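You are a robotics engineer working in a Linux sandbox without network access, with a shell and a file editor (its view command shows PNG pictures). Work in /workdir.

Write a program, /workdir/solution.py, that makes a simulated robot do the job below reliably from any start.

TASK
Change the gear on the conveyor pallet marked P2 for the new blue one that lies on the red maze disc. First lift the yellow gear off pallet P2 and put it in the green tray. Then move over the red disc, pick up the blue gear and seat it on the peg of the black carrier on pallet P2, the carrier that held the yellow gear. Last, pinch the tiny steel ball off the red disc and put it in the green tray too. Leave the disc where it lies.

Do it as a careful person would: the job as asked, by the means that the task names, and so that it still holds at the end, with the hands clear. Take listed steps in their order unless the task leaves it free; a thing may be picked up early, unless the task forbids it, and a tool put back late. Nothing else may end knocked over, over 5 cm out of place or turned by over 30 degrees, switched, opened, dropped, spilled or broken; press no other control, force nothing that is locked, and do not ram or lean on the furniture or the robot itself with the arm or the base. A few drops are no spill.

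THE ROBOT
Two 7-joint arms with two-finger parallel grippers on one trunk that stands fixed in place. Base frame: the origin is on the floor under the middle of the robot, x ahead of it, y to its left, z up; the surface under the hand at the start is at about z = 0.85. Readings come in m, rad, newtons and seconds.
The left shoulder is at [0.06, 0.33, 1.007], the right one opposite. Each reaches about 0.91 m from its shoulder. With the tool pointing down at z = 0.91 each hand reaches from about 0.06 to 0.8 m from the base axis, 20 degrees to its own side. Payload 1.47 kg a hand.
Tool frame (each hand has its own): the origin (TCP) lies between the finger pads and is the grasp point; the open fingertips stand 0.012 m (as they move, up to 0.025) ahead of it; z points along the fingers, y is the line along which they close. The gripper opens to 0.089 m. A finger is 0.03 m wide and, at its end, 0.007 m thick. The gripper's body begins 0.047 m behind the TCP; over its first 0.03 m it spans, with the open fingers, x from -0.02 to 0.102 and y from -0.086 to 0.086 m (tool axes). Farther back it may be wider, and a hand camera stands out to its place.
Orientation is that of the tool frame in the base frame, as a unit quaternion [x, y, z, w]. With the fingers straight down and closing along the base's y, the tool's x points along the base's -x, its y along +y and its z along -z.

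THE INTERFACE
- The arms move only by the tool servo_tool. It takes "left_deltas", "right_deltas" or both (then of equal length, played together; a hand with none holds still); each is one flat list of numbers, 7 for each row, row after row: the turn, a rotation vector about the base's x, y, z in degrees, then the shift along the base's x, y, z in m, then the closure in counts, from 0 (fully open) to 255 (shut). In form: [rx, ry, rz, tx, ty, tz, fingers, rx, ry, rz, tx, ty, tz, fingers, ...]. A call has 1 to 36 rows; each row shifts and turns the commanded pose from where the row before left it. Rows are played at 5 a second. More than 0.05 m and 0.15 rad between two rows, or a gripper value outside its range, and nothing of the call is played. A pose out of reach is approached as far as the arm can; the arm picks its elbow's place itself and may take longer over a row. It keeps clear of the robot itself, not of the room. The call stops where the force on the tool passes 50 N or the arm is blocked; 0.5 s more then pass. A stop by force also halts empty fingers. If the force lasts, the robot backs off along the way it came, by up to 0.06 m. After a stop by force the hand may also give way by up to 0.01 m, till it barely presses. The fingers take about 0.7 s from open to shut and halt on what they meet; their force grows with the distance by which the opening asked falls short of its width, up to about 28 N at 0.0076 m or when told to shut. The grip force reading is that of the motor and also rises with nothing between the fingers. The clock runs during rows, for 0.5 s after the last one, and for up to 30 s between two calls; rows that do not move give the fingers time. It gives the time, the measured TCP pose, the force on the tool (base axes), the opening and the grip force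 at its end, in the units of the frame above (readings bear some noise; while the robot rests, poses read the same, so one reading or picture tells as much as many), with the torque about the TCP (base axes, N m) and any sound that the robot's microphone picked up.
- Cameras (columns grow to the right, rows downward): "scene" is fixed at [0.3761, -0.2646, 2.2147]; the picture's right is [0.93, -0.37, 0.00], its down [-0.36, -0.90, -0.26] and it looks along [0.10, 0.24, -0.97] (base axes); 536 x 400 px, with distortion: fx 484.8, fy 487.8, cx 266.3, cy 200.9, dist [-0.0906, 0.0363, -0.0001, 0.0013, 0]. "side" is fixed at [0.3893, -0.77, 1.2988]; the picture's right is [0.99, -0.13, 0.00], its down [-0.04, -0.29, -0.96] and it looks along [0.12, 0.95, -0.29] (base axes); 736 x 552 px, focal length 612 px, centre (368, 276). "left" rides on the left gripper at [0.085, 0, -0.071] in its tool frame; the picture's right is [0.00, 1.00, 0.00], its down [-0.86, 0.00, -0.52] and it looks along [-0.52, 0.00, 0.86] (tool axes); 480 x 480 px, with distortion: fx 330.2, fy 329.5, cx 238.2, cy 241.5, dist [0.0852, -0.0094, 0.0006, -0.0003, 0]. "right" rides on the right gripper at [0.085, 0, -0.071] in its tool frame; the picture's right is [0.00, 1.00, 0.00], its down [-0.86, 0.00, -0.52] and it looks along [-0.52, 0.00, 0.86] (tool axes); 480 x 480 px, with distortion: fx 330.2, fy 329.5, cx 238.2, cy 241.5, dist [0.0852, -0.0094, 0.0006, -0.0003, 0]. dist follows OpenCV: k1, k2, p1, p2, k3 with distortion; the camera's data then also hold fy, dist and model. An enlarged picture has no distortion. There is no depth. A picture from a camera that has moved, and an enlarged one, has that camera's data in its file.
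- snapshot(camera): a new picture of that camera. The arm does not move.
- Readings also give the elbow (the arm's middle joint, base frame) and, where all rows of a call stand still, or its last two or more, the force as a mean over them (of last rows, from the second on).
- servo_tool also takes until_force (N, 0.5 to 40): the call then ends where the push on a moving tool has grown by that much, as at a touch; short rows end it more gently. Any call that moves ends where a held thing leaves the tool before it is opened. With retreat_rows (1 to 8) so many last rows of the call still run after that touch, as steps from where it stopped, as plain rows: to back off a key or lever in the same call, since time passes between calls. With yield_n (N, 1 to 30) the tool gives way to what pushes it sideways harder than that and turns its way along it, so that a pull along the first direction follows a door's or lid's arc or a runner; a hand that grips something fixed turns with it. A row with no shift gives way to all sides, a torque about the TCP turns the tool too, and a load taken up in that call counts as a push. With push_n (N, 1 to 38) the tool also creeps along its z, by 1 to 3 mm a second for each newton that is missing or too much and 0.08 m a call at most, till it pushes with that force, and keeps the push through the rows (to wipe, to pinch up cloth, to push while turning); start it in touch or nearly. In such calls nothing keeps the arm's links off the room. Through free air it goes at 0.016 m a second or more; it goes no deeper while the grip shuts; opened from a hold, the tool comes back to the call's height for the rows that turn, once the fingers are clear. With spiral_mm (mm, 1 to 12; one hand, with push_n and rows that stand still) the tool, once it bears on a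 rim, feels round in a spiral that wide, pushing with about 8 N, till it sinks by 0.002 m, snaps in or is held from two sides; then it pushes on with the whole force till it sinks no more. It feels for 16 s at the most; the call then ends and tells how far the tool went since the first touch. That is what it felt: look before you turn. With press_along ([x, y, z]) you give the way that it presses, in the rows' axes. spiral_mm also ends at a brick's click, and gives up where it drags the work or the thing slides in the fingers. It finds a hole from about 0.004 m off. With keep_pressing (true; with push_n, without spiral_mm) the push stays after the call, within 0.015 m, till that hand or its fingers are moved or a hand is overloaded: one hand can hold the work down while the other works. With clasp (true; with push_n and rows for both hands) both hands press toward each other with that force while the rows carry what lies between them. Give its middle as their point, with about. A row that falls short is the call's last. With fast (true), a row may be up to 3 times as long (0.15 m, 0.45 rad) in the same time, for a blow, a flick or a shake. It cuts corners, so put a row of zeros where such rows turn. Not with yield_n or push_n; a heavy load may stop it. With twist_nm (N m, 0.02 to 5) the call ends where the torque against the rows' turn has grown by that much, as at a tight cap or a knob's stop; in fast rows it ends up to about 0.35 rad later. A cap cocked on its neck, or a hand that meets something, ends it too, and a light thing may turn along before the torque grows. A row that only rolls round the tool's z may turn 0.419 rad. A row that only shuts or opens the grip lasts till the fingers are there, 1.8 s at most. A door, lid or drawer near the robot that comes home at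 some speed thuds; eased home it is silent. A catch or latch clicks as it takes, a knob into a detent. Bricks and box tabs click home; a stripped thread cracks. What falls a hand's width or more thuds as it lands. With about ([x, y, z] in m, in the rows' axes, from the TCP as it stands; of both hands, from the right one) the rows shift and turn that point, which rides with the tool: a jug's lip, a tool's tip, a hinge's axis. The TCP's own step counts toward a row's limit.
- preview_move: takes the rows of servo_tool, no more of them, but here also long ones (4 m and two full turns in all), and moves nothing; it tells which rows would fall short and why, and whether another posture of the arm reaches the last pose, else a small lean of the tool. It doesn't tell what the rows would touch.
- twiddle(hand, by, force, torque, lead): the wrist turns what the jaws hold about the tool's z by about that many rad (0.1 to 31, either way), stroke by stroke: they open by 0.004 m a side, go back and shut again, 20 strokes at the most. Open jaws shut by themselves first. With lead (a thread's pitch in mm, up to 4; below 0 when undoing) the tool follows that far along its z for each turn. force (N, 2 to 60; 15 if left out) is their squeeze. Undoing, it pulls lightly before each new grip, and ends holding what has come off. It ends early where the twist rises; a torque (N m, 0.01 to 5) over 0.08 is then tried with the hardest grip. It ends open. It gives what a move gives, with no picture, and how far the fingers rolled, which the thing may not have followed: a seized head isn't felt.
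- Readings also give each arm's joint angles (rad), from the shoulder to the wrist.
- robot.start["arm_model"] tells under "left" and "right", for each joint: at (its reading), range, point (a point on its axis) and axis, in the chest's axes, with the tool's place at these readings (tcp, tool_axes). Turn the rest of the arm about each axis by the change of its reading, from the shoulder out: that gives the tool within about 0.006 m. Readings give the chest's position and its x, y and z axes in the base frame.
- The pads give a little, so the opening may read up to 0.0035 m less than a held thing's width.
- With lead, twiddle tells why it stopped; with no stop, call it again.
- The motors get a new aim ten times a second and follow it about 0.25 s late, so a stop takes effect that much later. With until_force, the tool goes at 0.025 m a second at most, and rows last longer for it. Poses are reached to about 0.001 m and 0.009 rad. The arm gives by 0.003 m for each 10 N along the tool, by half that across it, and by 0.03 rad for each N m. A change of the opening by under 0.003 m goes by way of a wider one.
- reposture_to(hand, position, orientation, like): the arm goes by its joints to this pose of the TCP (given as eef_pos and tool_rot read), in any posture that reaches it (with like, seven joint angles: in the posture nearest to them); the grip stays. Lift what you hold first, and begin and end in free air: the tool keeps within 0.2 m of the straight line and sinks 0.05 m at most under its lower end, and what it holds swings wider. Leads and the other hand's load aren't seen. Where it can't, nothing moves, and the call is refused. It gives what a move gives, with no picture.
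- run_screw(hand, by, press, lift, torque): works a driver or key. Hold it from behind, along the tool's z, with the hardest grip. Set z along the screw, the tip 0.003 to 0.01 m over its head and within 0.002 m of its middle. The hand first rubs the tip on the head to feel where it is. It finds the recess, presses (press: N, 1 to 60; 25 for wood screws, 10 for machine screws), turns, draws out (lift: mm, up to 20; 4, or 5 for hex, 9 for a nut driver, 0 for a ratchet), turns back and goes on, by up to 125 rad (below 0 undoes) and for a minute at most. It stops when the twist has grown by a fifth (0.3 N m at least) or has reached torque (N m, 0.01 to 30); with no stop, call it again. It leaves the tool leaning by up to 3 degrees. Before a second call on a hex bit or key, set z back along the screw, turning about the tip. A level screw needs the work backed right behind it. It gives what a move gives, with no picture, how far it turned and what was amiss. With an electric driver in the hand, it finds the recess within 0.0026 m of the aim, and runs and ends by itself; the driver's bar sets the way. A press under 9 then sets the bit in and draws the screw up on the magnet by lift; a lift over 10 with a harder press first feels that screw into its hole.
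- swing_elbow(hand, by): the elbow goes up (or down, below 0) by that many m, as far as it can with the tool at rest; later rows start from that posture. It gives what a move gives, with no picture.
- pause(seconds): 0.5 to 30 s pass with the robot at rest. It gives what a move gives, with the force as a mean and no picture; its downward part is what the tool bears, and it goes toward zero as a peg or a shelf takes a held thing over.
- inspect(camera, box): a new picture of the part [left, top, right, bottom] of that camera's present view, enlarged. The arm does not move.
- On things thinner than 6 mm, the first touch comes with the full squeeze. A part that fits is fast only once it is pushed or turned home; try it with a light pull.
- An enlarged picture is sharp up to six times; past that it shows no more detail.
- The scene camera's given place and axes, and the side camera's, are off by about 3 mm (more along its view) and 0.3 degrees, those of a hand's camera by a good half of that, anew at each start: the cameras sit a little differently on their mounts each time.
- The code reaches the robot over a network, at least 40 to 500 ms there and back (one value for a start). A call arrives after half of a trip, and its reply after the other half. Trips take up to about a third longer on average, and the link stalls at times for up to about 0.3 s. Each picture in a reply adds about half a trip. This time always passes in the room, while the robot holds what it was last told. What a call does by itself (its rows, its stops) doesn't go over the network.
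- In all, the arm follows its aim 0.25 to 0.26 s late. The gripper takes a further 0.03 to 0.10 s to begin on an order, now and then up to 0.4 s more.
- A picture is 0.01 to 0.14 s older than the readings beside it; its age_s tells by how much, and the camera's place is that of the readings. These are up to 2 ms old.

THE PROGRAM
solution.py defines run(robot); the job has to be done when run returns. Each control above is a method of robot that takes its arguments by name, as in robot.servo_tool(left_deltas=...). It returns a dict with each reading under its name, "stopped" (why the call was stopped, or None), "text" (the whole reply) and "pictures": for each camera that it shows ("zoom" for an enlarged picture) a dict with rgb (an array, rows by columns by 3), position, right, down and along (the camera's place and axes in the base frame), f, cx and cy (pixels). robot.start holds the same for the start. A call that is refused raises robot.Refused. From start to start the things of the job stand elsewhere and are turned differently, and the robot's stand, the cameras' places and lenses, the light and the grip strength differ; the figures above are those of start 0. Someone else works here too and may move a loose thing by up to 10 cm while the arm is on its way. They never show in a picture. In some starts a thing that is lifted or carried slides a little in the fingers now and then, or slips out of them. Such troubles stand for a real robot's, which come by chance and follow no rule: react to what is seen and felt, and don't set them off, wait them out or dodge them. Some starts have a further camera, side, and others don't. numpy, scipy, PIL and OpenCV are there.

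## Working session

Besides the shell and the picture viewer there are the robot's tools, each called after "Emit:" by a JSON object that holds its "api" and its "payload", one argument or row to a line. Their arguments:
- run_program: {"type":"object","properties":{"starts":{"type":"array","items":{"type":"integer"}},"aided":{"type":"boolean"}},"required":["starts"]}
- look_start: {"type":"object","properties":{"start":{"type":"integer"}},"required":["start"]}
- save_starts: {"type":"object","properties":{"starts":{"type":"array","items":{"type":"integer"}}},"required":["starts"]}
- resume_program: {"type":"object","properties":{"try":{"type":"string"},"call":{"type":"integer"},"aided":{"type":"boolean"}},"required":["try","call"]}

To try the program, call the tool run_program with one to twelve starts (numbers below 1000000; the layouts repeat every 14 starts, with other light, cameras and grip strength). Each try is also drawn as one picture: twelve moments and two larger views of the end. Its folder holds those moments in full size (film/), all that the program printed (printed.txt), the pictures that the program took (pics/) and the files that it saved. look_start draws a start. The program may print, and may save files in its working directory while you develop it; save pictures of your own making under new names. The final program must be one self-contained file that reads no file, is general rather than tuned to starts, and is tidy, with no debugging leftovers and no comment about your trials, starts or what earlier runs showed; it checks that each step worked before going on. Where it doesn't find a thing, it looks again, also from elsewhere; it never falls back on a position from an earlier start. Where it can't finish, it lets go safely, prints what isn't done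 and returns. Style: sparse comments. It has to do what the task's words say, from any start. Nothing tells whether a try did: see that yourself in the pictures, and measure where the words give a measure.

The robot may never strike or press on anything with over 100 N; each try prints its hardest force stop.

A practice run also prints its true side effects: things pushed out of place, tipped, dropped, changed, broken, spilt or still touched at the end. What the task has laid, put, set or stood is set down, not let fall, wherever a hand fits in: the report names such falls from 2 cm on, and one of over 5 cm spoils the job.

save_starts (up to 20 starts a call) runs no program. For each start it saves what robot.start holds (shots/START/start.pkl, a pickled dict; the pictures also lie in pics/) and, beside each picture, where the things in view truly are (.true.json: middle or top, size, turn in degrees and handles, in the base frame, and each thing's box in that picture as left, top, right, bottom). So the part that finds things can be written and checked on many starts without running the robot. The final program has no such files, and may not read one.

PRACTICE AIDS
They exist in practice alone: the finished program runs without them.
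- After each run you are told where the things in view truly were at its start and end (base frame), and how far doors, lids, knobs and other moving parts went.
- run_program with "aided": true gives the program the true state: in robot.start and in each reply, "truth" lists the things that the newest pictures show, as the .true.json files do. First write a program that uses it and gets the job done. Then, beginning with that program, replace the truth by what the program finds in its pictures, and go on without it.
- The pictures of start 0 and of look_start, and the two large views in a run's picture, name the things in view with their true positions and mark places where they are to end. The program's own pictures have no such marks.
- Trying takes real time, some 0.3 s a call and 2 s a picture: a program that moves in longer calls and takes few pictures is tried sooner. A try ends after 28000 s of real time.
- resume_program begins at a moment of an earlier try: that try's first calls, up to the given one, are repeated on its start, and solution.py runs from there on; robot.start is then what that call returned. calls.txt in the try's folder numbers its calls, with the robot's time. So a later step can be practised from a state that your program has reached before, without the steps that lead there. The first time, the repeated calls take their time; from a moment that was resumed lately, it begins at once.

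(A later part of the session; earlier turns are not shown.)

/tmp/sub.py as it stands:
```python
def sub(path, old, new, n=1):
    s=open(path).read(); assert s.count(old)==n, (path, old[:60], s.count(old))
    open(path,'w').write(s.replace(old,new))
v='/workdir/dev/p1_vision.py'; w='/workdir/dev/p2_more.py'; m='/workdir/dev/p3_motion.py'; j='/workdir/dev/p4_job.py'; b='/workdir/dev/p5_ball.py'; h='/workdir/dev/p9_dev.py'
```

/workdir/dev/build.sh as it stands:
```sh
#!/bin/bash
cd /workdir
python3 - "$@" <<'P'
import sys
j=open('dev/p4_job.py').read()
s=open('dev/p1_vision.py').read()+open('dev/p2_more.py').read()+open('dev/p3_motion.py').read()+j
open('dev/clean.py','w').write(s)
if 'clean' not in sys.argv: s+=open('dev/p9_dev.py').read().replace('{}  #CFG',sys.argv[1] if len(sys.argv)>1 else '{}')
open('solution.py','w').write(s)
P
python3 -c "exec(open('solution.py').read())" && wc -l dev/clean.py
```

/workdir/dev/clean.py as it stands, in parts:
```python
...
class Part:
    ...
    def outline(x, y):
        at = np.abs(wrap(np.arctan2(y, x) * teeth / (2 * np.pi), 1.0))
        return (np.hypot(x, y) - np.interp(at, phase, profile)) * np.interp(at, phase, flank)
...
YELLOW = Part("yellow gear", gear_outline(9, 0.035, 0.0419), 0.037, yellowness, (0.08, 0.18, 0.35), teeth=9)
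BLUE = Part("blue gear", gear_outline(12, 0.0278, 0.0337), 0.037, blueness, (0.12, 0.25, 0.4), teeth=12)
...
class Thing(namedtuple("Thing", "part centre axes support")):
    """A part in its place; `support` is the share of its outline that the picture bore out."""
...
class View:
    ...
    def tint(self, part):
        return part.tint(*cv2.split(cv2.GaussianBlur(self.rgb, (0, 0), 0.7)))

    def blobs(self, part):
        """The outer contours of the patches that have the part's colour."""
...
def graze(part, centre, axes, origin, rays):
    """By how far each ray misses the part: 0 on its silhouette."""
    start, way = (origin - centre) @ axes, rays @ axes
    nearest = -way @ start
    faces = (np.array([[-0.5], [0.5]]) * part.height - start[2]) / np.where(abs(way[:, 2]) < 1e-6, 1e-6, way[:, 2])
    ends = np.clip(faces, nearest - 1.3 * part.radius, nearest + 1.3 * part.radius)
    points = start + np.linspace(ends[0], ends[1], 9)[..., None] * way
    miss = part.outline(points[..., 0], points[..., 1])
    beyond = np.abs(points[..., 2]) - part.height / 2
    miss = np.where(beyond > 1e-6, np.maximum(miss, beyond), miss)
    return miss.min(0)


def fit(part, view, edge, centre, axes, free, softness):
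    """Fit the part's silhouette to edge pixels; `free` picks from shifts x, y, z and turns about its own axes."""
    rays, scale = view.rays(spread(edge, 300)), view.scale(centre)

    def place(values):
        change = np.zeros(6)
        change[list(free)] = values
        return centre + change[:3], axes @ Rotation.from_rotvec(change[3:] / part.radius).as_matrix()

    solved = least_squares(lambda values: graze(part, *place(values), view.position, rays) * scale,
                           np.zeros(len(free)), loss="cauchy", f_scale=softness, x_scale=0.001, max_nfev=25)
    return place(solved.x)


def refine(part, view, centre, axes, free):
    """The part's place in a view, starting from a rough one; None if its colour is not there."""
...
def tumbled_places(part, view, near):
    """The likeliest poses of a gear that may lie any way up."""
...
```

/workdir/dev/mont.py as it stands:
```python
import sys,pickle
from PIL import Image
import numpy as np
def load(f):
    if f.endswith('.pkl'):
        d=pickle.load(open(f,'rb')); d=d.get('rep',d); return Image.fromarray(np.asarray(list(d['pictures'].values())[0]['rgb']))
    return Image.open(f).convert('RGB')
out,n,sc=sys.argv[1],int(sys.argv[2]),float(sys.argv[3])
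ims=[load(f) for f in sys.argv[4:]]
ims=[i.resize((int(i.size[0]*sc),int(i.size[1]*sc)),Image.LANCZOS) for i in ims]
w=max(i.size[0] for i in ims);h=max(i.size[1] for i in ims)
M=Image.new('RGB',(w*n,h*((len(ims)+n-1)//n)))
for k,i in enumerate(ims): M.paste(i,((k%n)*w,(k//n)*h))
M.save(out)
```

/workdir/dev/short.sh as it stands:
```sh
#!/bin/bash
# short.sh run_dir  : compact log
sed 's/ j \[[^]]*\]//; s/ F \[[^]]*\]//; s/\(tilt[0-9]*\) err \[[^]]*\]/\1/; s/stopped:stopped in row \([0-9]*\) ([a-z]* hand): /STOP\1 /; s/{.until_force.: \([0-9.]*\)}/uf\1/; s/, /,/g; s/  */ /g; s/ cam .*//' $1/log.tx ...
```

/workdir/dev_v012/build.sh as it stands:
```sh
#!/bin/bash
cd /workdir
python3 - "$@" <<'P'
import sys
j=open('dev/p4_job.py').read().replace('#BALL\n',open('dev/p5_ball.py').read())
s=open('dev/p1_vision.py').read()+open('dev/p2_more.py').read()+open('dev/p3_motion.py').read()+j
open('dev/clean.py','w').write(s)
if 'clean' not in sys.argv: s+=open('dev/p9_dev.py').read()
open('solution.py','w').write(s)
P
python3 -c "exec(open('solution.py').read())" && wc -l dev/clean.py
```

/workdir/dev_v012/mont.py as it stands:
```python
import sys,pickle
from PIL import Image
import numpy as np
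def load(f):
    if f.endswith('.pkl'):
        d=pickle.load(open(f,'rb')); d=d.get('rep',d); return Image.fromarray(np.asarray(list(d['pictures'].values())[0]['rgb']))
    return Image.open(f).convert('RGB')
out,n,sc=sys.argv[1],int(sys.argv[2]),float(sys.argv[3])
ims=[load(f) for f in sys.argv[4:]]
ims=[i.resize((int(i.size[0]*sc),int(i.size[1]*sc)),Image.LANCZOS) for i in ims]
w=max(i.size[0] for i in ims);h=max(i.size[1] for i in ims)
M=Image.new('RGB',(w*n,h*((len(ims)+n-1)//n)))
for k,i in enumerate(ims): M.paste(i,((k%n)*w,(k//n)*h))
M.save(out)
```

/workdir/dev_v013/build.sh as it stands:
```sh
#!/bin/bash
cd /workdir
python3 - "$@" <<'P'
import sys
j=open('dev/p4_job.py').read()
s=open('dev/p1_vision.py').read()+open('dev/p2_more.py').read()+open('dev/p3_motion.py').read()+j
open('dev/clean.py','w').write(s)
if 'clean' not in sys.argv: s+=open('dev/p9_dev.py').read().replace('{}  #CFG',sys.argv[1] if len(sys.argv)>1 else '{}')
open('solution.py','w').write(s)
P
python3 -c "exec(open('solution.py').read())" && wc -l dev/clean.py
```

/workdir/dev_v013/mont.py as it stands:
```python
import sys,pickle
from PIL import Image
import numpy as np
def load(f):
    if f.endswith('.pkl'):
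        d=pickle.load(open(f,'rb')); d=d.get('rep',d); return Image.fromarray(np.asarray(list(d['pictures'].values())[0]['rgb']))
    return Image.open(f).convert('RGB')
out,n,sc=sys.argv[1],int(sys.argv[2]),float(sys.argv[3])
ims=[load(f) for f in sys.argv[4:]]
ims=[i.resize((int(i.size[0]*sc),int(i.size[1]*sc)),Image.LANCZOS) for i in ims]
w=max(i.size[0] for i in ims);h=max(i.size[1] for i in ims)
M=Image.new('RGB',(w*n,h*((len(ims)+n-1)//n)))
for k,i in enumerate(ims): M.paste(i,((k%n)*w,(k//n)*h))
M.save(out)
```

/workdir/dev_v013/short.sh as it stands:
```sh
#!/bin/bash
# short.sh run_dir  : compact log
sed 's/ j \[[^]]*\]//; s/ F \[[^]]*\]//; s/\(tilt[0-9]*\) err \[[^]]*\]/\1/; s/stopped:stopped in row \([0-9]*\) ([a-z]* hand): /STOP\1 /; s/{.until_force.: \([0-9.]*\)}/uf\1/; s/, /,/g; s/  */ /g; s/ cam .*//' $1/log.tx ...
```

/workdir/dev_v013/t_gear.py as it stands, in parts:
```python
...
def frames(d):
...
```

```bash
cd /workdir; dev/short.sh runs/015_start33 | awk '/MISPLACED corner/{p=1} p' | head -75 | cut -c1-115
```

```text
MISPLACED corner [0.36 0.223 0.945]
 #22 t62.1 r 9r [0.3592,0.2238,0.9922] az60 tilt22 w 0.0887 uf20
TROUBLE misplaced
 #23 t63.5 r 3r [0.3384,0.1815,0.9859] az62 tilt28 w 0.0887 
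 see yellow gear True [0.358,0.223,0.87] err [-1.7,-1.4,-2.2] yaw 32 lean 0.0 sup 0.98 0.3s
 #25 t66.2 r 6r [0.3228,0.1299,1.1542] az60 tilt28 w 0.0887 
 see green tray True [0.345,0.17,0.885] err [-1.1,-0.6,0.0] yaw 96 lean 0.0 sup 0.99 0.1s
PLAN yellow gear 0.006 None 2.0s
 #27 t70.1 r 1r [0.3228,0.13,1.1537] az60 tilt28 w 0.0 
 truth 9-tooth gear [0.34,0.2,0.872] tilt 0
 #28 t72.6 r 9r [0.3589,0.2249,0.9515] az60 tilt22 w 0.0 
 #29 t74.2 r 4r [0.3604,0.2256,0.936] az60 tilt22 w 0.0 uf6
 #30 t75.7 r 4r [0.36,0.225,0.9234] az60 tilt22 w 0.0 uf6
 #31 t77.4 r 12r [0.3596,0.2252,0.9191] az60 tilt22 w 0.0 uf3 STOP5 the force on the tool changed
 truth 9-tooth gear [0.335,0.188,0.872] tilt 0
 #32 t80.3 r 11r [0.3494,0.1868,0.9192] az60 tilt22 w 0.0 uf12
 #33 t82.4 r 7r [0.3494,0.1864,0.9489] az60 tilt22 w 0.0 uf20
DREW
 #34 t83.8 r 3r [0.3369,0.1827,0.987] az62 tilt28 w 0.0 
 #35 t85.3 r 1r [0.3369,0.1829,0.987] az62 tilt28 w 0.0891 
 see yellow gear True [0.334,0.187,0.871] err [-0.9,-1.5,-0.9] yaw 71 lean 0.0 sup 0.86 1.2s
 #37 t88.8 r 6r [0.3209,0.1279,1.1544] az61 tilt28 w 0.0891 
 see green tray True [0.345,0.171,0.885] err [-1.2,-0.4,0.0] yaw 96 lean 0.0 sup 1.00 0.1s
PLAN yellow gear 0.006 ('right',12,None) 1.7s
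 #39 t95.1 r 17r [0.3346,0.1869,0.9345] az160 tilt12 w 0.0891 
 see yellow gear True [0.336,0.187,0.872] err [1.2,-1.2,-0.0] yaw 111 lean 0.0 sup 0.81 0.3s
 #41 t97.1 r 3r [0.3356,0.187,0.9268] az160 tilt12 w 0.0891 uf6
 #42 t98.6 r 4r [0.3361,0.1869,0.9146] az161 tilt12 w 0.0891 uf6
 see yellow gear True [0.336,0.187,0.872] err [1.2,-1.2,-0.1] yaw 111 lean 0.0 sup 0.82 0.3s
 #44 t102.0 r 10r [0.336,0.187,0.8761] az161 tilt12 w 0.0891 uf6
 #45 t103.6 r 1r [0.336,0.1866,0.8768] az161 tilt12 w 0.0826 
 truth 9-tooth gear [0.336,0.187,0.902] tilt 0
 #46 t105.7 r 7r [0.3367,0.1874,0.9066] az161 tilt12 w 0.0826 uf20
 load [0.337,0.186,0.902] err [0.6,-0.9,0.0] hold [-1.3,-1.3,4.4] tilt 12.5
 truth 9-tooth gear [0.685,-0.374,1.055] tilt 0
 #48 t115.3 r 36r [0.6838,-0.3742,1.0596] az0 tilt12 w 0.0826 
 truth 9-tooth gear [0.686,-0.373,1.016] tilt 0
 #49 t117.6 r 4r [0.6845,-0.3736,1.02] az0 tilt12 w 0.0826 
 truth 9-tooth gear [0.685,-0.373,0.997] tilt 0
 #50 t118.7 r 1r [0.6845,-0.3736,1.0201] az0 tilt12 w 0.0891 
MISPLACED belt [ 0.687 -0.373 1.015]
 #51 t121.3 r 9r [0.6853,-0.374,1.0591] az0 tilt13 w 0.0891 uf20
TROUBLE misplaced
 #52 t123.2 r 6r [0.6408,-0.3699,1.1445] az-4 tilt28 w 0.0891 
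 see yellow gear True [0.684,-0.373,0.996] err [-1.1,-0.2,-1.2] yaw -10 lean 0.0 sup 0.79 0.8s
PLAN yellow gear 0.006 ('right',12,None) 2.1s
 #54 t128.1 r 4r [0.684,-0.373,1.0593] az0 tilt12 w 0.0891 
 see yellow gear True [0.684,-0.374,0.998] err [-1.4,-0.6,0.5] yaw 30 lean 0.0 sup 0.82 0.5s
 #56 t130.1 r 2r [0.6833,-0.3735,1.0519] az0 tilt12 w 0.0891 uf6
 #57 t131.7 r 4r [0.6844,-0.3738,1.0396] az0 tilt12 w 0.0891 uf6
 see yellow gear True [0.684,-0.373,0.997] err [-1.2,-0.3,0.5] yaw 30 lean 0.0 sup 0.91 0.2s
 #59 t134.9 r 10r [0.6828,-0.3732,1.0018] az-0 tilt12 w 0.0891 uf6
 #60 t136.8 r 1r [0.6828,-0.3731,1.0023] az-0 tilt12 w 0.0824 
 truth 9-tooth gear [0.685,-0.373,1.027] tilt 0
 #61 t138.9 r 7r [0.6825,-0.3733,1.032] az-0 tilt12 w 0.0824 uf20
 load [0.683,-0.373,1.027] err [-1.6,-0.2,0.1] hold [-0.2,-0.1,5.0] tilt 12.6
 truth 9-tooth gear [0.354,0.183,0.969] tilt 0
 #63 t147.4 r 34r [0.353,0.1817,0.9739] az30 tilt13 w 0.0824 
 load [0.353,0.182,0.969] err [-0.7,-1.1,0.3] hold [-0.7,-0.1,4.5] tilt 12.7
 see green tray True [0.344,0.17,0.885] err [-1.6,-0.6,0.0] yaw 96 lean 0.0 sup 0.62 0.3s
 truth 9-tooth gear [0.355,0.181,0.901] tilt 0
 #65 t153.2 r 18r [0.3535,0.1794,0.9053] az30 tilt12 w 0.0824 uf6
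 truth 9-tooth gear [0.355,0.182,0.887] tilt 0
 #66 t154.7 r 4r [0.3536,0.1802,0.8912] az30 tilt12 w 0.0824 uf6
 truth 9-tooth gear [0.355,0.182,0.873] tilt 1
 #67 t157.0 r 12r [0.3531,0.1805,0.8773] az30 tilt13 w 0.0824 uf3.5 STOP8 the force on the tool changed
 #68 t158.2 r 1r [0.353,0.1805,0.8772] az30 tilt13 w 0.089 
 #69 t160.5 r 8r [0.3534,0.1803,0.9149] az30 tilt13 w 0.089 uf20
 #70 t162.9 r 8r [0.3305,0.1415,0.9893] az60 tilt28 w 0.089 
 see yellow gear True [0.354,0.181,0.871] err [-0.1,-1.0,-0.8] yaw 60 lean 0.0 sup 0.97 0.2s
 #72 t166.3 r 10r [0.346,-0.1366,1.0891] az34 tilt28 w 0.089 
 see red disc True [0.388,-0.108,0.862] err [-2.4,1.6,0.0] yaw -114 lean 0.0 sup 1.00 0.0s
 #74 t168.2 r 4r [0.372,-0.1303,0.9934] az33 tilt28 w 0.089 
 see blue gear True [0.409,-0.111,0.892] err [-1.5,-0.7,-0.1] yaw 90 lean 0.0 sup 0.89 0.2s
PLAN blue gear 0.006 ('right',22,None) 0.1s
```

```bash
cd /workdir; dev/short.sh runs/015_start28 | awk '/MISPLACED corner/{p=1} p' | awk '/red disc/{exit} 1' | grep -v "1r \[" | cut -c1-115
```

```text
MISPLACED corner [0.562 0.174 0.945]
 #23 t62.5 r 9r [0.5636,0.175,0.9935] az40 tilt22 w 0.0889 uf20
TROUBLE misplaced
 #24 t64.5 r 6r [0.5309,0.141,0.9858] az45 tilt28 w 0.0889 
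 see yellow gear True [0.561,0.183,0.872] err [0.0,0.8,0.3] yaw 41 lean 0.0 sup 0.98 0.3s
 #26 t67.2 r 6r [0.4815,0.1573,1.1505] az49 tilt28 w 0.0889 
 see green tray True [0.511,0.196,0.885] err [0.2,0.4,0.0] yaw 179 lean 0.0 sup 0.98 0.1s
PLAN yellow gear 0.006 None 1.7s
 #29 t73.2 r 7r [0.5591,0.1794,0.9559] az45 tilt34 w 0.0002 
 #30 t75.0 r 5r [0.5579,0.183,0.9389] az45 tilt34 w 0.0002 uf6
 #31 t76.5 r 4r [0.5591,0.1814,0.925] az45 tilt34 w 0.0002 uf6
 #32 t79.2 r 12r [0.5601,0.1819,0.9125] az45 tilt34 w 0.0002 uf3 STOP10 the force on the tool change
 truth 9-tooth gear [0.507,0.197,0.872] tilt 0
 #33 t83.1 r 16r [0.5025,0.196,0.9123] az45 tilt34 w 0.0002 uf12
 #34 t85.3 r 7r [0.5019,0.1953,0.9432] az45 tilt34 w 0.0002 uf20
DREW
 #35 t87.1 r 5r [0.5301,0.1515,0.9892] az46 tilt28 w 0.0002 
 see yellow gear True [0.506,0.199,0.872] err [-0.0,1.6,0.2] yaw 36 lean 0.0 sup 0.91 0.6s
 #38 t91.8 r 6r [0.4784,0.1594,1.1525] az50 tilt28 w 0.089 
 see green tray True [0.511,0.197,0.885] err [-0.2,0.5,0.0] yaw 179 lean 0.0 sup 0.98 0.1s
PLAN yellow gear 0.006 ('left',12,None) 1.5s
 #40 t101.4 r 34r [0.1995,-0.5803,1.2069] az-60 tilt0 w 0.089 
 see yellow gear False 4.9s
TROUBLE the left hand does not see the yellow gear under it
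 #43 t116.6 l 20r [0.4641,0.212,0.9882] az-17 tilt28 w 0.0888 
 see yellow gear True [0.508,0.196,0.873] err [1.8,-0.5,1.3] yaw 76 lean 0.0 sup 0.98 0.2s
 #45 t119.1 l 6r [0.463,0.2085,1.1553] az-16 tilt28 w 0.0888 
 see green tray True [0.513,0.194,0.885] err [1.7,-1.7,0.0] yaw 179 lean 0.0 sup 0.97 0.1s
PLAN yellow gear 0.006 ('left',12,None) 1.7s
 #47 t125.5 l 17r [0.5111,0.1986,0.9338] az-113 tilt12 w 0.0888 
 see yellow gear True [0.506,0.194,0.873] err [0.5,-2.7,1.5] yaw 76 lean 0.0 sup 0.91 0.3s
 #49 t127.5 l 3r [0.5046,0.1933,0.9296] az-114 tilt12 w 0.0888 uf6
 #50 t129.1 l 4r [0.5068,0.1936,0.9142] az-114 tilt12 w 0.0888 uf6
 see yellow gear True [0.507,0.195,0.873] err [0.5,-2.3,1.4] yaw 76 lean 0.0 sup 0.92 0.3s
 #52 t132.5 l 10r [0.506,0.1955,0.8787] az-114 tilt12 w 0.0888 uf6
 truth 9-tooth gear [0.507,0.196,0.903] tilt 0
 #54 t136.3 l 7r [0.5058,0.1945,0.9096] az-114 tilt12 w 0.0823 uf20
 load [0.507,0.193,0.904] err [0.4,-3.2,1.0] hold [-0.3,-2.1,5.7] tilt 12.4
CANNOT MISPLACE belt
 truth 9-tooth gear [0.517,0.191,0.872] tilt 0
 #56 t140.3 l 10r [0.5186,0.1847,0.9743] az-72 tilt13 w 0.0001 STOP10 the held thing left the tool;
TROUBLE the yellow gear slipped out of the left hand
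 #58 t144.1 l 9r [0.4751,0.1994,0.9846] az-18 tilt28 w 0.016 
 see yellow gear True [0.518,0.19,0.874] err [1.3,-0.9,1.6] yaw 17 lean 0.0 sup 0.98 0.2s
 #61 t148.4 l 6r [0.4652,0.2081,1.1543] az-17 tilt28 w 0.089 
 see green tray True [0.513,0.194,0.885] err [1.8,-1.8,0.0] yaw 179 lean 0.0 sup 0.98 0.1s
PLAN yellow gear 0.006 ('left',12,None) 1.3s
 see yellow gear True [0.518,0.189,0.873] err [1.1,-2.3,1.3] yaw 17 lean 0.0 sup 0.91 0.3s
 #65 t155.1 l 3r [0.5172,0.1888,0.9262] az-73 tilt12 w 0.089 uf6
 #66 t156.6 l 3r [0.5173,0.1892,0.9169] az-73 tilt12 w 0.089 uf6
 see yellow gear True [0.518,0.189,0.873] err [1.1,-2.3,1.4] yaw 17 lean 0.0 sup 0.91 0.3s
 #68 t159.9 l 10r [0.5191,0.1887,0.8778] az-73 tilt12 w 0.089 uf6
 truth 9-tooth gear [0.529,0.196,0.872] tilt 0
 #70 t164.3 l 7r [0.5213,0.1877,0.9173] az-73 tilt12 w 0.0397 uf20
TROUBLE the yellow gear slipped out of the left hand
 truth 9-tooth gear [0.514,0.193,0.872] tilt 0
TROUBLE the left hand fell short
 #74 t172.5 l 4r [0.4757,0.1875,0.9858] az-2 tilt28 w 0.0714 
 see yellow gear True [0.516,0.192,0.873] err [1.9,-0.8,1.3] yaw 12 lean 0.0 sup 0.99 0.4s
 #77 t176.4 l 6r [0.4649,0.2093,1.1553] az-17 tilt28 w 0.0889 
 see green tray True [0.512,0.194,0.885] err [1.9,-1.2,0.0] yaw 179 lean 0.0 sup 0.97 0.1s
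PLAN yellow gear 0.006 ('left',12,None) 1.3s
 #79 t181.3 l 12r [0.5164,0.1937,0.9346] az-78 tilt12 w 0.0889 
 see yellow gear True [0.516,0.19,0.873] err [1.7,-2.6,1.5] yaw 12 lean 0.0 sup 0.92 0.3s
 #81 t183.1 l 2r [0.5176,0.1898,0.929] az-78 tilt12 w 0.0889 uf6
 #82 t184.6 l 4r [0.5156,0.1895,0.9159] az-78 tilt12 w 0.0889 uf6
 see yellow gear True [0.516,0.19,0.873] err [1.8,-2.7,1.3] yaw 12 lean 0.0 sup 0.89 0.2s
 #84 t188.0 l 10r [0.515,0.1913,0.8779] az-78 tilt12 w 0.0889 uf6
 truth 9-tooth gear [0.515,0.192,0.903] tilt 0
 #86 t192.0 l 7r [0.5156,0.1904,0.9083] az-78 tilt12 w 0.0824 uf20
 load [0.516,0.19,0.905] err [1.2,-2.3,1.6] hold [-0.0,-0.4,3.8] tilt 12.4
 truth 9-tooth gear [0.519,0.187,0.96] tilt 2
 #88 t194.9 l 6r [0.5204,0.1852,0.9712] az-70 tilt12 w 0.0824 
 load [0.521,0.185,0.962] err [1.9,-1.8,1.6] hold [-1.9,-0.4,9.4] tilt 10.7
 see green tray True [0.512,0.193,0.885] err [2.5,-2.1,0.0] yaw 179 lean 0.0 sup 0.53 0.4s
 truth 9-tooth gear [0.518,0.186,0.9] tilt 1
 #90 t200.3 l 16r [0.519,0.1833,0.9108] az-70 tilt11 w 0.0824 uf6
 truth 9-tooth gear [0.518,0.185,0.886] tilt 1
 #91 t201.9 l 4r [0.5194,0.1827,0.8967] az-70 tilt11 w 0.0824 uf6
 truth 9-tooth gear [0.519,0.185,0.873] tilt 1
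 #92 t204.0 l 12r [0.5201,0.1827,0.8837] az-70 tilt11 w 0.0824 uf3.5 STOP7 the force on the tool changed 
 #94 t207.6 l 8r [0.5203,0.1835,0.9214] az-70 tilt11 w 0.0885 uf20
 #95 t210.3 l 10r [0.4828,0.2065,0.9907] az-33 tilt28 w 0.0885 
 see yellow gear True [0.52,0.184,0.873] err [1.7,-0.9,1.1] yaw 60 lean 0.0 sup 0.96 0.2s
 #97 t213.3 l 8r [0.3994,-0.0188,1.0903] az-46 tilt28 w 0.0885 
```

```bash
cd /workdir; dev/short.sh runs/015_start29 | awk '/red disc/{exit} 1' | grep -E "truth|MISP|DREW|PLAN|TROUBLE" | cut -c1-115; echo; dev/short.sh runs/015_start36 | grep -B3 -A2 -E "TROUBLE" | cut -c1-115;  for s in 28 29; do echo == $s; dev/short.sh runs/015_start$s | awk '/MISPLACED conv/{p=1} p' | awk '/scan/{exit} 1' | grep -E "truth|MISP|DREW|PLAN|TROUBLE|see |load" | cut -c1-115; done
```

```text
 #20 t63.6 r 36r [0.2077,0.2225,1.1399] az-167 tilt13 w 0.0825 right hand out of reach,approached as far as the arm
 truth 9-tooth gear [0.208,0.223,1.013] tilt 1
 #21 t65.5 r 5r [0.2074,0.2226,1.0173] az-167 tilt13 w 0.0825 right hand out of reach,approached as far as the arm 
TROUBLE the right hand fell short
 truth 9-tooth gear [0.328,0.069,0.91] tilt 1
 #22 t71.1 r 24r [0.3278,0.0691,0.9141] az70 tilt13 w 0.0825 
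--
 #41 t110.5 r 1r [0.5835,-0.3735,1.0259] az-10 tilt13 w 0.0888 
MISPLACED belt [ 0.583 -0.373 1.015]
 #42 t113.1 r 9r [0.5815,-0.3729,1.0586] az-10 tilt13 w 0.0888 uf20
TROUBLE misplaced
 #43 t115.2 r 6r [0.5376,-0.3693,1.1443] az-5 tilt28 w 0.0888 
 see yellow gear True [0.585,-0.373,0.998] err [1.1,1.0,0.7] yaw 100 lean 0.0 sup 0.77 0.5s
--
 see green tray True [0.249,0.232,0.885] err [0.2,0.4,0.0] yaw 143 lean 0.0 sup 0.64 0.3s
 truth 9-tooth gear [0.249,0.243,0.966] tilt 1
 #59 t149.6 r 18r [0.2493,0.2453,0.9806] az80 tilt12 w 0.0826 uf6 right hand out of reach,approached as far as the 
TROUBLE the right hand fell short
 truth 9-tooth gear [0.325,0.07,0.906] tilt 0
 #60 t153.5 r 15r [0.3254,0.072,0.9231] az81 tilt12 w 0.0826 
--
 #102 t235.7 r 1r [0.4606,-0.2599,0.959] az5 tilt11 w 0.0828 
MISPLACED conv [ 0.459 -0.259 0.95 ]
 #103 t238.4 r 9r [0.4615,-0.2595,0.9985] az5 tilt11 w 0.0828 uf20
TROUBLE misplaced
 #104 t239.5 r 1r [0.4615,-0.2595,0.9983] az5 tilt11 w 0.0888 
 #105 t242.6 r 11r [0.2556,-0.1431,1.0894] az43 tilt28 w 0.0888 
--
 #111 t262.0 l 5r [0.4212,-0.224,0.9391] az-31 tilt30 w 0.089 
 truth 12-tooth gear [0.366,-0.306,0.868] tilt 0
 see blue gear False 2.8s
TROUBLE the left hand does not see the blue gear under it
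 #113 t269.1 l 11r [0.2696,-0.0669,1.0895] az-62 tilt28 w 0.089 
 see red disc True [0.289,-0.109,0.862] err [-1.3,1.1,0.0] yaw -2 lean 0.0 sup 0.94 0.0s
--
 #132 t316.8 r 1r [0.3319,-0.3799,0.8931] az-55 tilt37 w 0.0836 
MISPLACED edge [ 0.323 -0.369 0.887]
 #133 t319.5 r 9r [0.3317,-0.3782,0.9298] az-55 tilt37 w 0.0836 uf20
TROUBLE misplaced
 #134 t320.6 r 1r [0.3315,-0.3781,0.9293] az-55 tilt37 w 0.0889 
 #135 t325.3 r 19r [0.2542,-0.1422,1.0899] az44 tilt28 w 0.0889 
== 28
MISPLACED conv [ 0.611 -0.211 0.95 ]
TROUBLE misplaced
 see red disc True [0.439,-0.058,0.862] err [-1.1,1.6,0.0] yaw -161 lean 0.0 sup 1.00 0.0s
 see blue gear True [0.623,-0.179,0.869] err [1.0,0.2,1.1] yaw 148 lean 0.0 sup 0.82 0.5s
 truth 12-tooth gear [0.562,-0.194,0.868] tilt 0
DREW
 see blue gear True [0.564,-0.195,0.87] err [1.8,-1.3,1.6] yaw 175 lean 0.0 sup 0.80 0.5s
PLAN blue gear 0.006 ('right',30,None) 0.1s
 see blue gear True [0.563,-0.193,0.869] err [0.8,1.3,1.5] yaw -155 lean 0.0 sup 0.89 0.3s
 see blue gear True [0.562,-0.193,0.869] err [0.5,1.3,1.4] yaw -155 lean 0.0 sup 0.86 0.2s
 truth 12-tooth gear [0.563,-0.194,0.9] tilt 0
 load [0.563,-0.193,0.901] err [0.3,0.3,0.5] hold [-5.4,-0.2,10.7] tilt 30.2
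 truth 12-tooth gear [0.477,-0.31,0.886] tilt 80
 truth 12-tooth gear [0.483,-0.304,0.884] tilt 90
MISPLACED edge [ 0.476 -0.311 0.887]
TROUBLE misplaced
 see red disc True [0.439,-0.059,0.862] err [-1.2,1.1,0.0] yaw -161 lean 0.0 sup 0.97 0.0s
 see blue gear False 2.3s
 see blue gear True [0.486,-0.295,0.879] err [2.7,9.2,-5.5] yaw 136 lean 0.0 sup 0.25 0.5s
 see blue gear False 2.6s
 see blue gear True [0.482,-0.31,0.878] err [-0.7,-6.0,-5.5] yaw 158 lean 0.0 sup 0.31 1.2s
 see blue gear False 2.2s
TROUBLE the blue gear is not to be seen
 see red disc True [0.439,-0.062,0.862] err [-0.5,-1.8,0.0] yaw -161 lean 0.0 sup 0.94 0.0s
 see blue gear False 2.9s
 see blue gear True [0.486,-0.296,0.879] err [2.5,8.2,-5.5] yaw 135 lean 0.0 sup 0.23 0.5s
 see blue gear False 2.6s
 see blue gear True [0.483,-0.31,0.878] err [-0.3,-6.0,-5.5] yaw 158 lean 0.0 sup 0.30 1.0s
 see blue gear True [0.485,-0.306,0.888] err [1.9,-2.5,4.3] yaw 141 lean 89.1 sup 0.69 2.8s
PLAN blue gear 0.006 ('right',48,None) 0.0s
 see blue gear True [0.484,-0.304,0.884] err [0.9,0.3,0.5] yaw 134 lean 89.4 sup 0.80 4.6s
 see blue gear True [0.484,-0.303,0.884] err [0.7,0.6,0.4] yaw 134 lean 89.7 sup 0.92 3.4s
 truth 12-tooth gear [0.484,-0.305,0.913] tilt 90
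 load [0.484,-0.305,0.912] err [0.0,-0.4,-0.7] hold [-7.7,-0.2,10.9] tilt 47.8
 truth 12-tooth gear [0.694,-0.169,1.078] tilt 4
 load [0.694,-0.168,1.078] err [-0.3,0.9,0.2] hold [-8.9,-0.7,12.1] tilt 44.7
 see carrier True [0.732,-0.142,1.007] err [-0.0,1.0,1.9] yaw -90 lean 0.0 sup 0.61 1.6s
 truth 12-tooth gear [0.734,-0.144,1.077] tilt 1
 load [0.735,-0.144,1.078] err [0.7,0.2,1.4] hold [-7.9,0.1,11.7] tilt 43.7
 truth 12-tooth gear [0.731,-0.142,1.064] tilt 1
 truth 12-tooth gear [0.73,-0.142,1.052] tilt 1
 truth 12-tooth gear [0.731,-0.142,1.027] tilt 0
 see blue gear True [0.732,-0.142,1.027] err [0.8,0.2,1.1] yaw 80 lean 0.0 sup 0.89 0.2s
 see red disc True [0.439,-0.059,0.862] err [-0.7,1.2,0.0] yaw -161 lean 0.0 sup 1.00 0.0s
== 29
MISPLACED conv [ 0.609 -0.33 0.95 ]
TROUBLE misplaced
 see red disc True [0.438,-0.109,0.862] err [-1.8,1.2,0.0] yaw 149 lean 0.0 sup 0.89 0.0s
 see blue gear True [0.605,-0.331,0.868] err [-1.1,-0.2,0.3] yaw 11 lean 0.0 sup 0.93 0.2s
 truth 12-tooth gear [0.55,-0.332,0.868] tilt 0
DREW
 see blue gear True [0.546,-0.332,0.865] err [-2.7,-0.4,-2.6] yaw 10 lean 5.8 sup 0.68 3.1s
PLAN blue gear 0.006 ('right',30,None) 0.0s
 see blue gear True [0.549,-0.332,0.868] err [-0.3,-0.1,0.5] yaw 9 lean 0.0 sup 0.90 0.2s
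 see blue gear True [0.549,-0.332,0.869] err [-0.1,-0.2,0.8] yaw 39 lean 0.0 sup 0.85 0.3s
 truth 12-tooth gear [0.549,-0.332,0.899] tilt 0
 load [0.549,-0.332,0.899] err [-0.4,0.4,-0.1] hold [-4.5,-0.1,10.3] tilt 30.1
 truth 12-tooth gear [0.473,-0.387,0.887] tilt 75
 truth 12-tooth gear [0.483,-0.396,0.884] tilt 90
MISPLACED edge [ 0.473 -0.386 0.887]
TROUBLE misplaced
 see red disc True [0.438,-0.108,0.862] err [-2.3,2.1,0.0] yaw 149 lean 0.0 sup 0.94 0.0s
 see blue gear False 2.7s
 see blue gear True [0.484,-0.398,0.878] err [0.7,-2.3,-5.5] yaw 168 lean 0.0 sup 0.19 0.4s
 see blue gear False 2.8s
 see blue gear False 0.3s
 see blue gear False 0.1s
 see blue gear False 0.3s
 see blue gear False 0.2s
 see blue gear True [0.486,-0.401,0.878] err [3.4,-4.5,-5.5] yaw 60 lean 0.0 sup 0.44 0.6s
 see blue gear False 3.0s
TROUBLE the blue gear is not to be seen
 see red disc True [0.437,-0.109,0.862] err [-3.4,1.0,0.0] yaw 149 lean 0.0 sup 0.94 0.0s
 see blue gear True [0.483,-0.395,0.889] err [-0.3,0.7,4.6] yaw 30 lean 85.3 sup 0.58 2.9s
PLAN blue gear 0.006 ('right',48,None) 0.0s
 see blue gear True [0.482,-0.396,0.885] err [-1.1,0.3,0.8] yaw 44 lean 89.6 sup 0.87 3.1s
 see blue gear True [0.482,-0.396,0.885] err [-0.7,0.1,0.8] yaw 43 lean 89.5 sup 0.89 2.4s
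 truth 12-tooth gear [0.483,-0.396,0.914] tilt 90
 load [0.482,-0.395,0.914] err [-0.8,0.6,0.5] hold [-7.4,0.4,8.4] tilt 48.0
 truth 12-tooth gear [0.696,-0.217,1.078] tilt 0
 load [0.695,-0.217,1.077] err [-1.3,0.1,-1.2] hold [-7.9,0.0,7.2] tilt 49.1
 see carrier True [0.732,-0.192,1.005] err [-0.1,0.6,-0.4] yaw -90 lean 0.0 sup 0.55 1.2s
 truth 12-tooth gear [0.731,-0.192,1.077] tilt 1
 load [0.731,-0.192,1.076] err [-0.1,0.1,-0.8] hold [-7.5,-0.2,7.6] tilt 48.7
 truth 12-tooth gear [0.732,-0.192,1.064] tilt 0
 truth 12-tooth gear [0.733,-0.193,1.051] tilt 0
 truth 12-tooth gear [0.732,-0.192,1.027] tilt 0
 see blue gear True [0.731,-0.192,1.026] err [-0.6,0.2,-0.5] yaw 80 lean 0.0 sup 0.89 0.1s
 see red disc True [0.438,-0.108,0.862] err [-2.0,2.0,0.0] yaw 149 lean 0.0 sup 0.94 0.0s
```

```bash
cd /workdir; dev/short.sh runs/015_start29 | awk '/MISPLACED corner/{p=1} p' | awk '/red disc/{exit} 1' | grep -E "truth|MISP|DREW|PLAN|TROUBLE" | cut -c1-115;  dev/short.sh runs/015_start29 | grep -B5 "MISPLACED corner"| cut -c1-115; grep -h "out of reach" runs/015_start36/log.txt | cut -c1-420;  dev/short.sh runs/015_start36 | grep -E "PLAN y"; grep -l "truth" runs/015_start28/log.txt; python3 - <<'E'
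import pickle
p=pickle.load(open('/workdir/runs/015_start28/p40.pkl','rb')); print(p['T']['12-tooth gear'])
E
ls runs/015_start28/*.pkl | wc -l; grep -n -B1 "see blue gear False" runs/015_start28/log.txt | grep picture
```

```text
MISPLACED corner [0.494 0.112 0.945]
TROUBLE misplaced
PLAN yellow gear 0.006 None 1.6s
 truth 9-tooth gear [0.52,0.135,0.872] tilt 0
DREW
PLAN yellow gear 0.006 ('left',22,None) 1.7s
 truth 9-tooth gear [0.519,0.135,0.903] tilt 0
CANNOT MISPLACE belt
 truth 9-tooth gear [0.548,0.139,0.97] tilt 0
 truth 9-tooth gear [0.548,0.139,0.899] tilt 1
 truth 9-tooth gear [0.548,0.139,0.887] tilt 0
 truth 9-tooth gear [0.549,0.14,0.873] tilt 0
 load [0.732,-0.194,1.058] err [-1.0,0.4,0.7] hold [-2.1,0.3,5.7] tilt 22.1
 truth 9-tooth gear [0.493,0.111,0.943] tilt 0
 #21 t65.4 r 28r [0.4924,0.1115,0.9493] az50 tilt22 w 0.0826 
 truth 9-tooth gear [0.493,0.111,0.872] tilt 0
 #22 t66.7 r 1r [0.4925,0.1116,0.9498] az50 tilt22 w 0.0889 
MISPLACED corner [0.494 0.112 0.945]
   #20 t63.6 r 36r [0.2077, 0.2225, 1.1399] az-167 tilt13 err [9.9, -24.1, 56.9] w 0.0825 j [1.2, 0.8, 0.1, 0.4, 0.1, 2.1, -2.0] F [-1.1, 0.1, -1.2]  right hand out of reach, approached as far as the arm can:row 33 (row 33: the arm is stretched; short by 0.027 m and 0
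   #21 t65.5 r 5r [0.2074, 0.2226, 1.0173] az-167 tilt13 err [-0.3, 0.1, 10.7] w 0.0825 j [1.2, 0.4, 0.1, 1.3, 0.2, 1.5, -2.1] F [-0.4, 0.4, -1.9]  right hand out of reach, approached as far as the arm can:row 4 (row 4: the arm would meet the other arm; short by 0.0
   #59 t149.6 r 18r [0.2493, 0.2453, 0.9806] az80 tilt12 err [-0.1, -1.5, 66.0] w 0.0826 j [1.0, 0.3, 0.3, 1.7, -0.1, 1.0, -0.1] F [0.4, -0.4, -1.0] {'until_force': 6} right hand out of reach, approached as far as the arm can:row 2 (row 2: the arm would meet the other arm; short by 0.0
PLAN yellow gear 0.006 ('right',12,None) 2.1s
PLAN yellow gear 0.006 ('right',12,None) 1.4s
PLAN yellow gear 0.006 ('right',12,None) 1.5s
PLAN yellow gear 0.006 ('right',12,None) 1.4s
runs/015_start28/log.txt
{'name': '12-tooth gear', 'centre': [0.483, -0.304, 0.884], 'size': [0.068, 0.068, 0.037], 'yaw': -45.0, 'tilt': 90, 'foot_top_z': [0.836, 0.932]}
70
237-   #152 picture 41 snapshot right 
244-   #157 picture 43 snapshot left 
250-   #161 picture 45 snapshot left 
257-   #165 picture 47 snapshot left 
265-   #171 picture 49 snapshot left 
```

```bash
cd /workdir; grep -E "^   #(41|42|70|71|72|73|74) " runs/015_start28/log.txt | cut -c1-330; grep -n -B1 "see yellow gear False" runs/015_start28/log.txt | head -2;  python3 dev/mont.py /tmp/a.png 3 1.0 runs/015_start28/p{12,41,43,45,49}.pkl runs/015_start29/p31.pkl; grep -n -B1 "see blue gear False" runs/015_start29/log.txt | grep picture | head -3
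```

```text
   #41 t106.4 l 21r [0.5054, 0.1986, 0.9354] az106 tilt12 err [-0.6, -0.0, -0.1] w 0.0888 j [-0.2, 0.1, 0.6, 2.0, -0.3, 1.2, 2.4] F [1.0, 0.1, -0.1] 
   #42 picture 12 snapshot left 
   #70 t164.3 l 7r [0.5213, 0.1877, 0.9173] az-73 tilt12 err [2.1, -1.2, 9.4] w 0.0397 j [0.5, 0.0, -0.3, 2.2, 0.3, 0.8, -1.2] F [-0.7, 0.3, 12.7] {'until_force': 20}
   #71 t166.7 l 1r [0.5211, 0.1882, 0.9178] az-73 tilt12 err [-0.2, 0.5, 0.5] w 0.056 j [0.5, 0.0, -0.3, 2.2, 0.3, 0.8, -1.2] F [-1.0, 0.4, -0.3] 
   #72 t169.7 l 11r [0.4757, 0.2011, 0.9747] az-17 tilt28 err [-2.1, -0.0, -11.0] w 0.056 j [0.3, -0.4, 0.0, 2.6, 0.0, 0.4, -0.0] F [-0.1, 0.8, 0.1] 
   #73 t170.9 l 1r [0.4758, 0.2011, 0.9746] az-17 tilt28 err [0.1, 0.0, -0.1] w 0.0714 j [0.3, -0.4, 0.0, 2.6, 0.0, 0.4, -0.0] F [0.4, 0.5, -0.1] 
   #74 t172.5 l 4r [0.4757, 0.1875, 0.9858] az-2 tilt28 err [-0.1, -1.9, 0.1] w 0.0714 j [0.1, -0.4, 0.3, 2.6, -0.1, 0.5, 0.4] F [-0.1, -0.1, -0.1] 
66-   #42 picture 12 snapshot left 
67: see yellow gear False 4.9s
172-   #110 picture 29 snapshot right 
178-   #114 picture 31 snapshot right 
181-   #116 picture 32 snapshot right 
```

View /tmp/a.png

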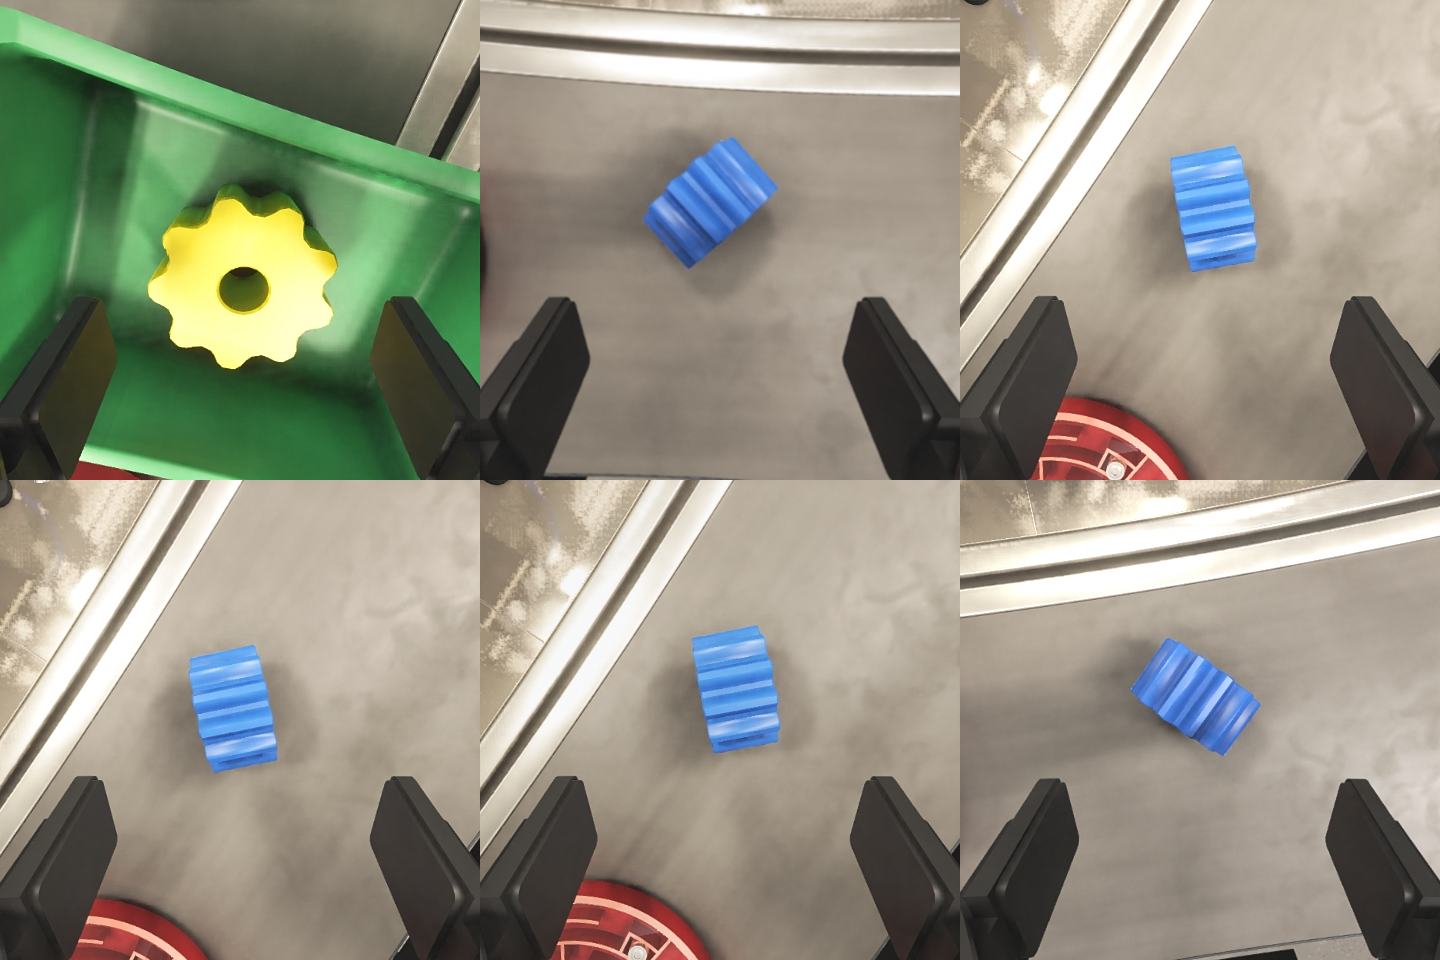

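```bash
cd /workdir; cat > /tmp/d.py <<'E'
exec(open('/workdir/dev/t_gear.py').read().split("if __name__")[0])
F={f[-7:-4]:(a,v,T,f) for f,a,v,T in frames('runs/015_start28')}
a,v,T,f=F['p12']; raw=np.asarray(pickle.load(open(f,'rb'))['rep']['pictures']['left']['rgb']); print(raw[250,200],v.rgb[250,200],v.tint(YELLOW)[250,200], v.tint(YELLOW)[150,200], len(v.blobs(YELLOW)))
for k in ('p41','p43','p45'):
    a,v,T,f=F[k]; t=T['12-tooth gear']; c=np.array(t['centre'])
    pl=tumbled_places(BLUE,v,c)
    for p in pl:
        g=refine(BLUE,v,*p,range(6)); th=Thing(BLUE,*p,0)
        print(k,np.round((p[0]-c)*1e3,1),round(th.lean),'->',g and (np.round((g.centre-c)*1e3,1),round(g.lean),round(g.support,2)))
E
python3 /tmp/d.py
```

```text
[255 246  97] [255.      218.25375  97.     ] 0.3013851 -0.48314732 12
p41 [ 1.4  0.8 16.4] 90 -> (array([ 1.5,  1.7, 19. ]), 89, np.float64(0.15))
p41 [ 1.4  0.8 16.4] 90 -> (array([-1.8,  5.6, 33.9]), 90, np.float64(0.22))
p41 [ 1.   0.2 16.3] 89 -> (array([ 2.1,  1.4, 20.7]), 88, np.float64(0.08))
p41 [ 1.   0.2 16.3] 89 -> (array([ 1.4,  1.1, 18.1]), 89, np.float64(0.08))
p43 [ 1.2 -2.  17.5] 87 -> (array([-0.2, -1.6, 14.5]), 86, np.float64(0.17))
p43 [ 1.2 -2.  17.5] 87 -> (array([ 1.5, -2.4,  2.9]), 88, np.float64(0.38))
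p43 [ 2.2 -1.8 19. ] 89 -> (array([ 2.2, -2.3, 13.6]), 88, np.float64(0.18))
p43 [ 2.2 -1.8 19. ] 89 -> (array([ 2.2, -2.1, 14.4]), 88, np.float64(0.18))
p45 [ 1.5 -2.8 16. ] 89 -> (array([ 0.4, -2. ,  5.7]), 89, np.float64(0.21))
p45 [ 1.5 -2.8 16. ] 89 -> (array([ 0.7, -1.2,  6.4]), 89, np.float64(0.17))
p45 [ 1.9 -2.6 16.1] 90 -> (array([ 3. , -2.3, 13.7]), 88, np.float64(0.2))
p45 [ 1.9 -2.6 16.1] 90 -> (array([ 3.2, -2.3, 17.2]), 88, np.float64(0.16))
```

```bash
cd /workdir; cat > /tmp/e.py <<'E'
exec(open('/tmp/sub.py').read())
old=open(v).read()
a=old.index("    nearest = -way @ start"); b_=old.index("def fit(part")
new='''    if part.teeth and np.abs(way[:, 2]).min() < 0.6:
        points = start + (np.linspace(-1.1, 1.1, 61)[:, None] * part.radius - way @ start)[..., None] * way
        return np.maximum(part.outline(points[..., 0], points[..., 1]), np.abs(points[..., 2]) - part.height / 2).min(0)
    points = start + ((np.linspace(-0.5, 0.5, 9)[:, None] * part.height - start[2]) / way[:, 2])[..., None] * way
    return part.outline(points[..., 0], points[..., 1]).min(0)


'''
open(v,'w').write(old[:a]+new+old[b_:])
E
python3 /tmp/e.py; dev/build.sh; python3 /tmp/d.py | tail -12; cat > /tmp/wb.py <<'E'
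import pickle,glob,re,numpy as np
def gain(rgb,s):
    p=np.array(rgb,np.float32)[::4,::4].reshape(-1,3); g=p[(np.ptp(p,axis=1)<s*p.max(1))&(p.max(1)>50)&(p.max(1)<245)]
    return np.median((g[:,0]+g[:,2])/(2*g[:,1])) if len(g)>.1*len(p) else np.nan
for d in sorted(glob.glob('runs/01[345]_*')):
    G={}
    for f in glob.glob(d+'/p*.pkl'):
        k,pic=list(pickle.load(open(f,'rb'))['rep']['pictures'].items())[0]
        G.setdefault(k,[]).append(gain(pic['rgb'],.35))
    print(d[5:],*[f'{k[:2]} {np.nanmin(g):.2f}/{np.nanmedian(g):.2f}/{np.nanmax(g):.2f}' for k,g in sorted(G.items()) if np.isfinite(g).any()])
E
python3 /tmp/wb.py
```

```text
1321 dev/clean.py
p41 [0.9 0.4 1.6] 90 -> (array([1. , 0.5, 1.7]), 90, np.float64(0.91))
p41 [1.1 0.6 1.6] 90 -> (array([1. , 0.5, 1.7]), 90, np.float64(0.92))
p41 [0.9 0.1 2.7] 89 -> (array([1. , 0.4, 1.7]), 90, np.float64(0.9))
p41 [0.9 0.1 2.7] 89 -> (array([1. , 0.4, 1.7]), 90, np.float64(0.9))
p43 [ 1.9 -1.8  2.8] 90 -> (array([ 1.9, -1.8,  2.7]), 90, np.float64(0.92))
p43 [ 1.9 -1.8  2.8] 90 -> (array([ 1.9, -1.8,  2.7]), 90, np.float64(0.92))
p43 [ 1.9 -1.9  2.7] 90 -> (array([ 1.9, -1.8,  2.7]), 90, np.float64(0.93))
p43 [ 1.9 -1.9  2.7] 90 -> (array([ 2. , -1.8,  2.7]), 90, np.float64(0.91))
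p45 [ 1.8 -2.3  2.6] 90 -> (array([ 1.8, -2.3,  2.7]), 90, np.float64(0.9))
p45 [ 1.8 -2.3  2.6] 90 -> (array([ 1.8, -2.3,  2.7]), 90, np.float64(0.9))
p45 [ 1.8 -2.3  4.4] 90 -> (array([ 1.7, -2.3,  2.7]), 90, np.float64(0.89))
p45 [ 1.8 -2.3  4.4] 90 -> (array([ 1.7, -2.3,  2.8]), 90, np.float64(0.89))
013_start18 le 0.98/1.00/1.01 ri 0.99/0.99/1.00 sc 0.99/0.99/0.99 si 0.99/0.99/0.99 zo 1.00/1.00/1.02
013_start20 le 0.99/1.00/1.01 ri 1.03/1.04/1.04 sc 1.01/1.01/1.01 zo 1.00/1.04/1.04
013_start23 le 1.00/1.01/1.01 ri 0.97/0.99/1.00 sc 0.99/0.99/0.99 zo 1.00/1.01/1.09
013_start24 le 1.00/1.01/1.02 ri 1.01/1.02/1.03 sc 1.00/1.00/1.00 zo 1.03/1.03/1.03
013_start4 le 0.99/0.99/1.01 ri 0.99/1.01/1.01 sc 1.02/1.02/1.02 zo 1.01/1.02/1.13
013_start8 le 0.99/0.99/1.01 ri 0.99/1.01/1.02 sc 1.00/1.00/1.00 zo 1.01/1.02/1.05
014_start25 le 0.98/0.99/0.99 ri 0.99/0.99/0.99 sc 0.98/0.98/0.98
014_start26 le 0.98/1.00/1.00 ri 0.99/1.00/1.01 sc 1.01/1.01/1.01 si 1.01/1.01/1.01
014_start27 le 0.92/0.98/0.99 ri 0.98/0.99/0.99 sc 0.98/0.98/0.98
014_start28 le 0.98/0.98/0.98 ri 0.98/0.99/1.00 sc 0.98/0.98/0.98
014_start29 le 0.99/0.99/0.99 ri 0.98/0.99/1.00 sc 1.00/1.00/1.00 zo 1.00/1.00/1.16
014_start30 le 0.99/0.99/1.00 ri 0.99/0.99/0.99 sc 1.00/1.00/1.00 si 1.01/1.01/1.01
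014_start31 le 0.98/0.99/1.00 ri 0.97/0.98/0.99 sc 0.99/0.99/0.99 zo 0.99/1.00/1.01
014_start32 le 0.98/0.98/0.98 ri 1.00/1.00/1.00 sc 1.00/1.00/1.00
015_start28 le 0.89/0.98/0.99 ri 0.98/0.99/1.00 sc 0.98/0.98/0.98 zo 1.00/1.01/1.10
015_start29 le 0.98/0.99/1.00 ri 0.99/0.99/1.00 sc 1.00/1.00/1.00 zo 1.00/1.00/1.14
015_start33 le 0.97/0.97/0.97 ri 0.97/0.99/1.00 sc 1.00/1.00/1.00 zo 1.00/1.00/1.00
015_start36 le 0.99/0.99/1.00 ri 0.98/1.00/1.02 sc 0.99/0.99/0.99 zo 1.00/1.01/1.01
```

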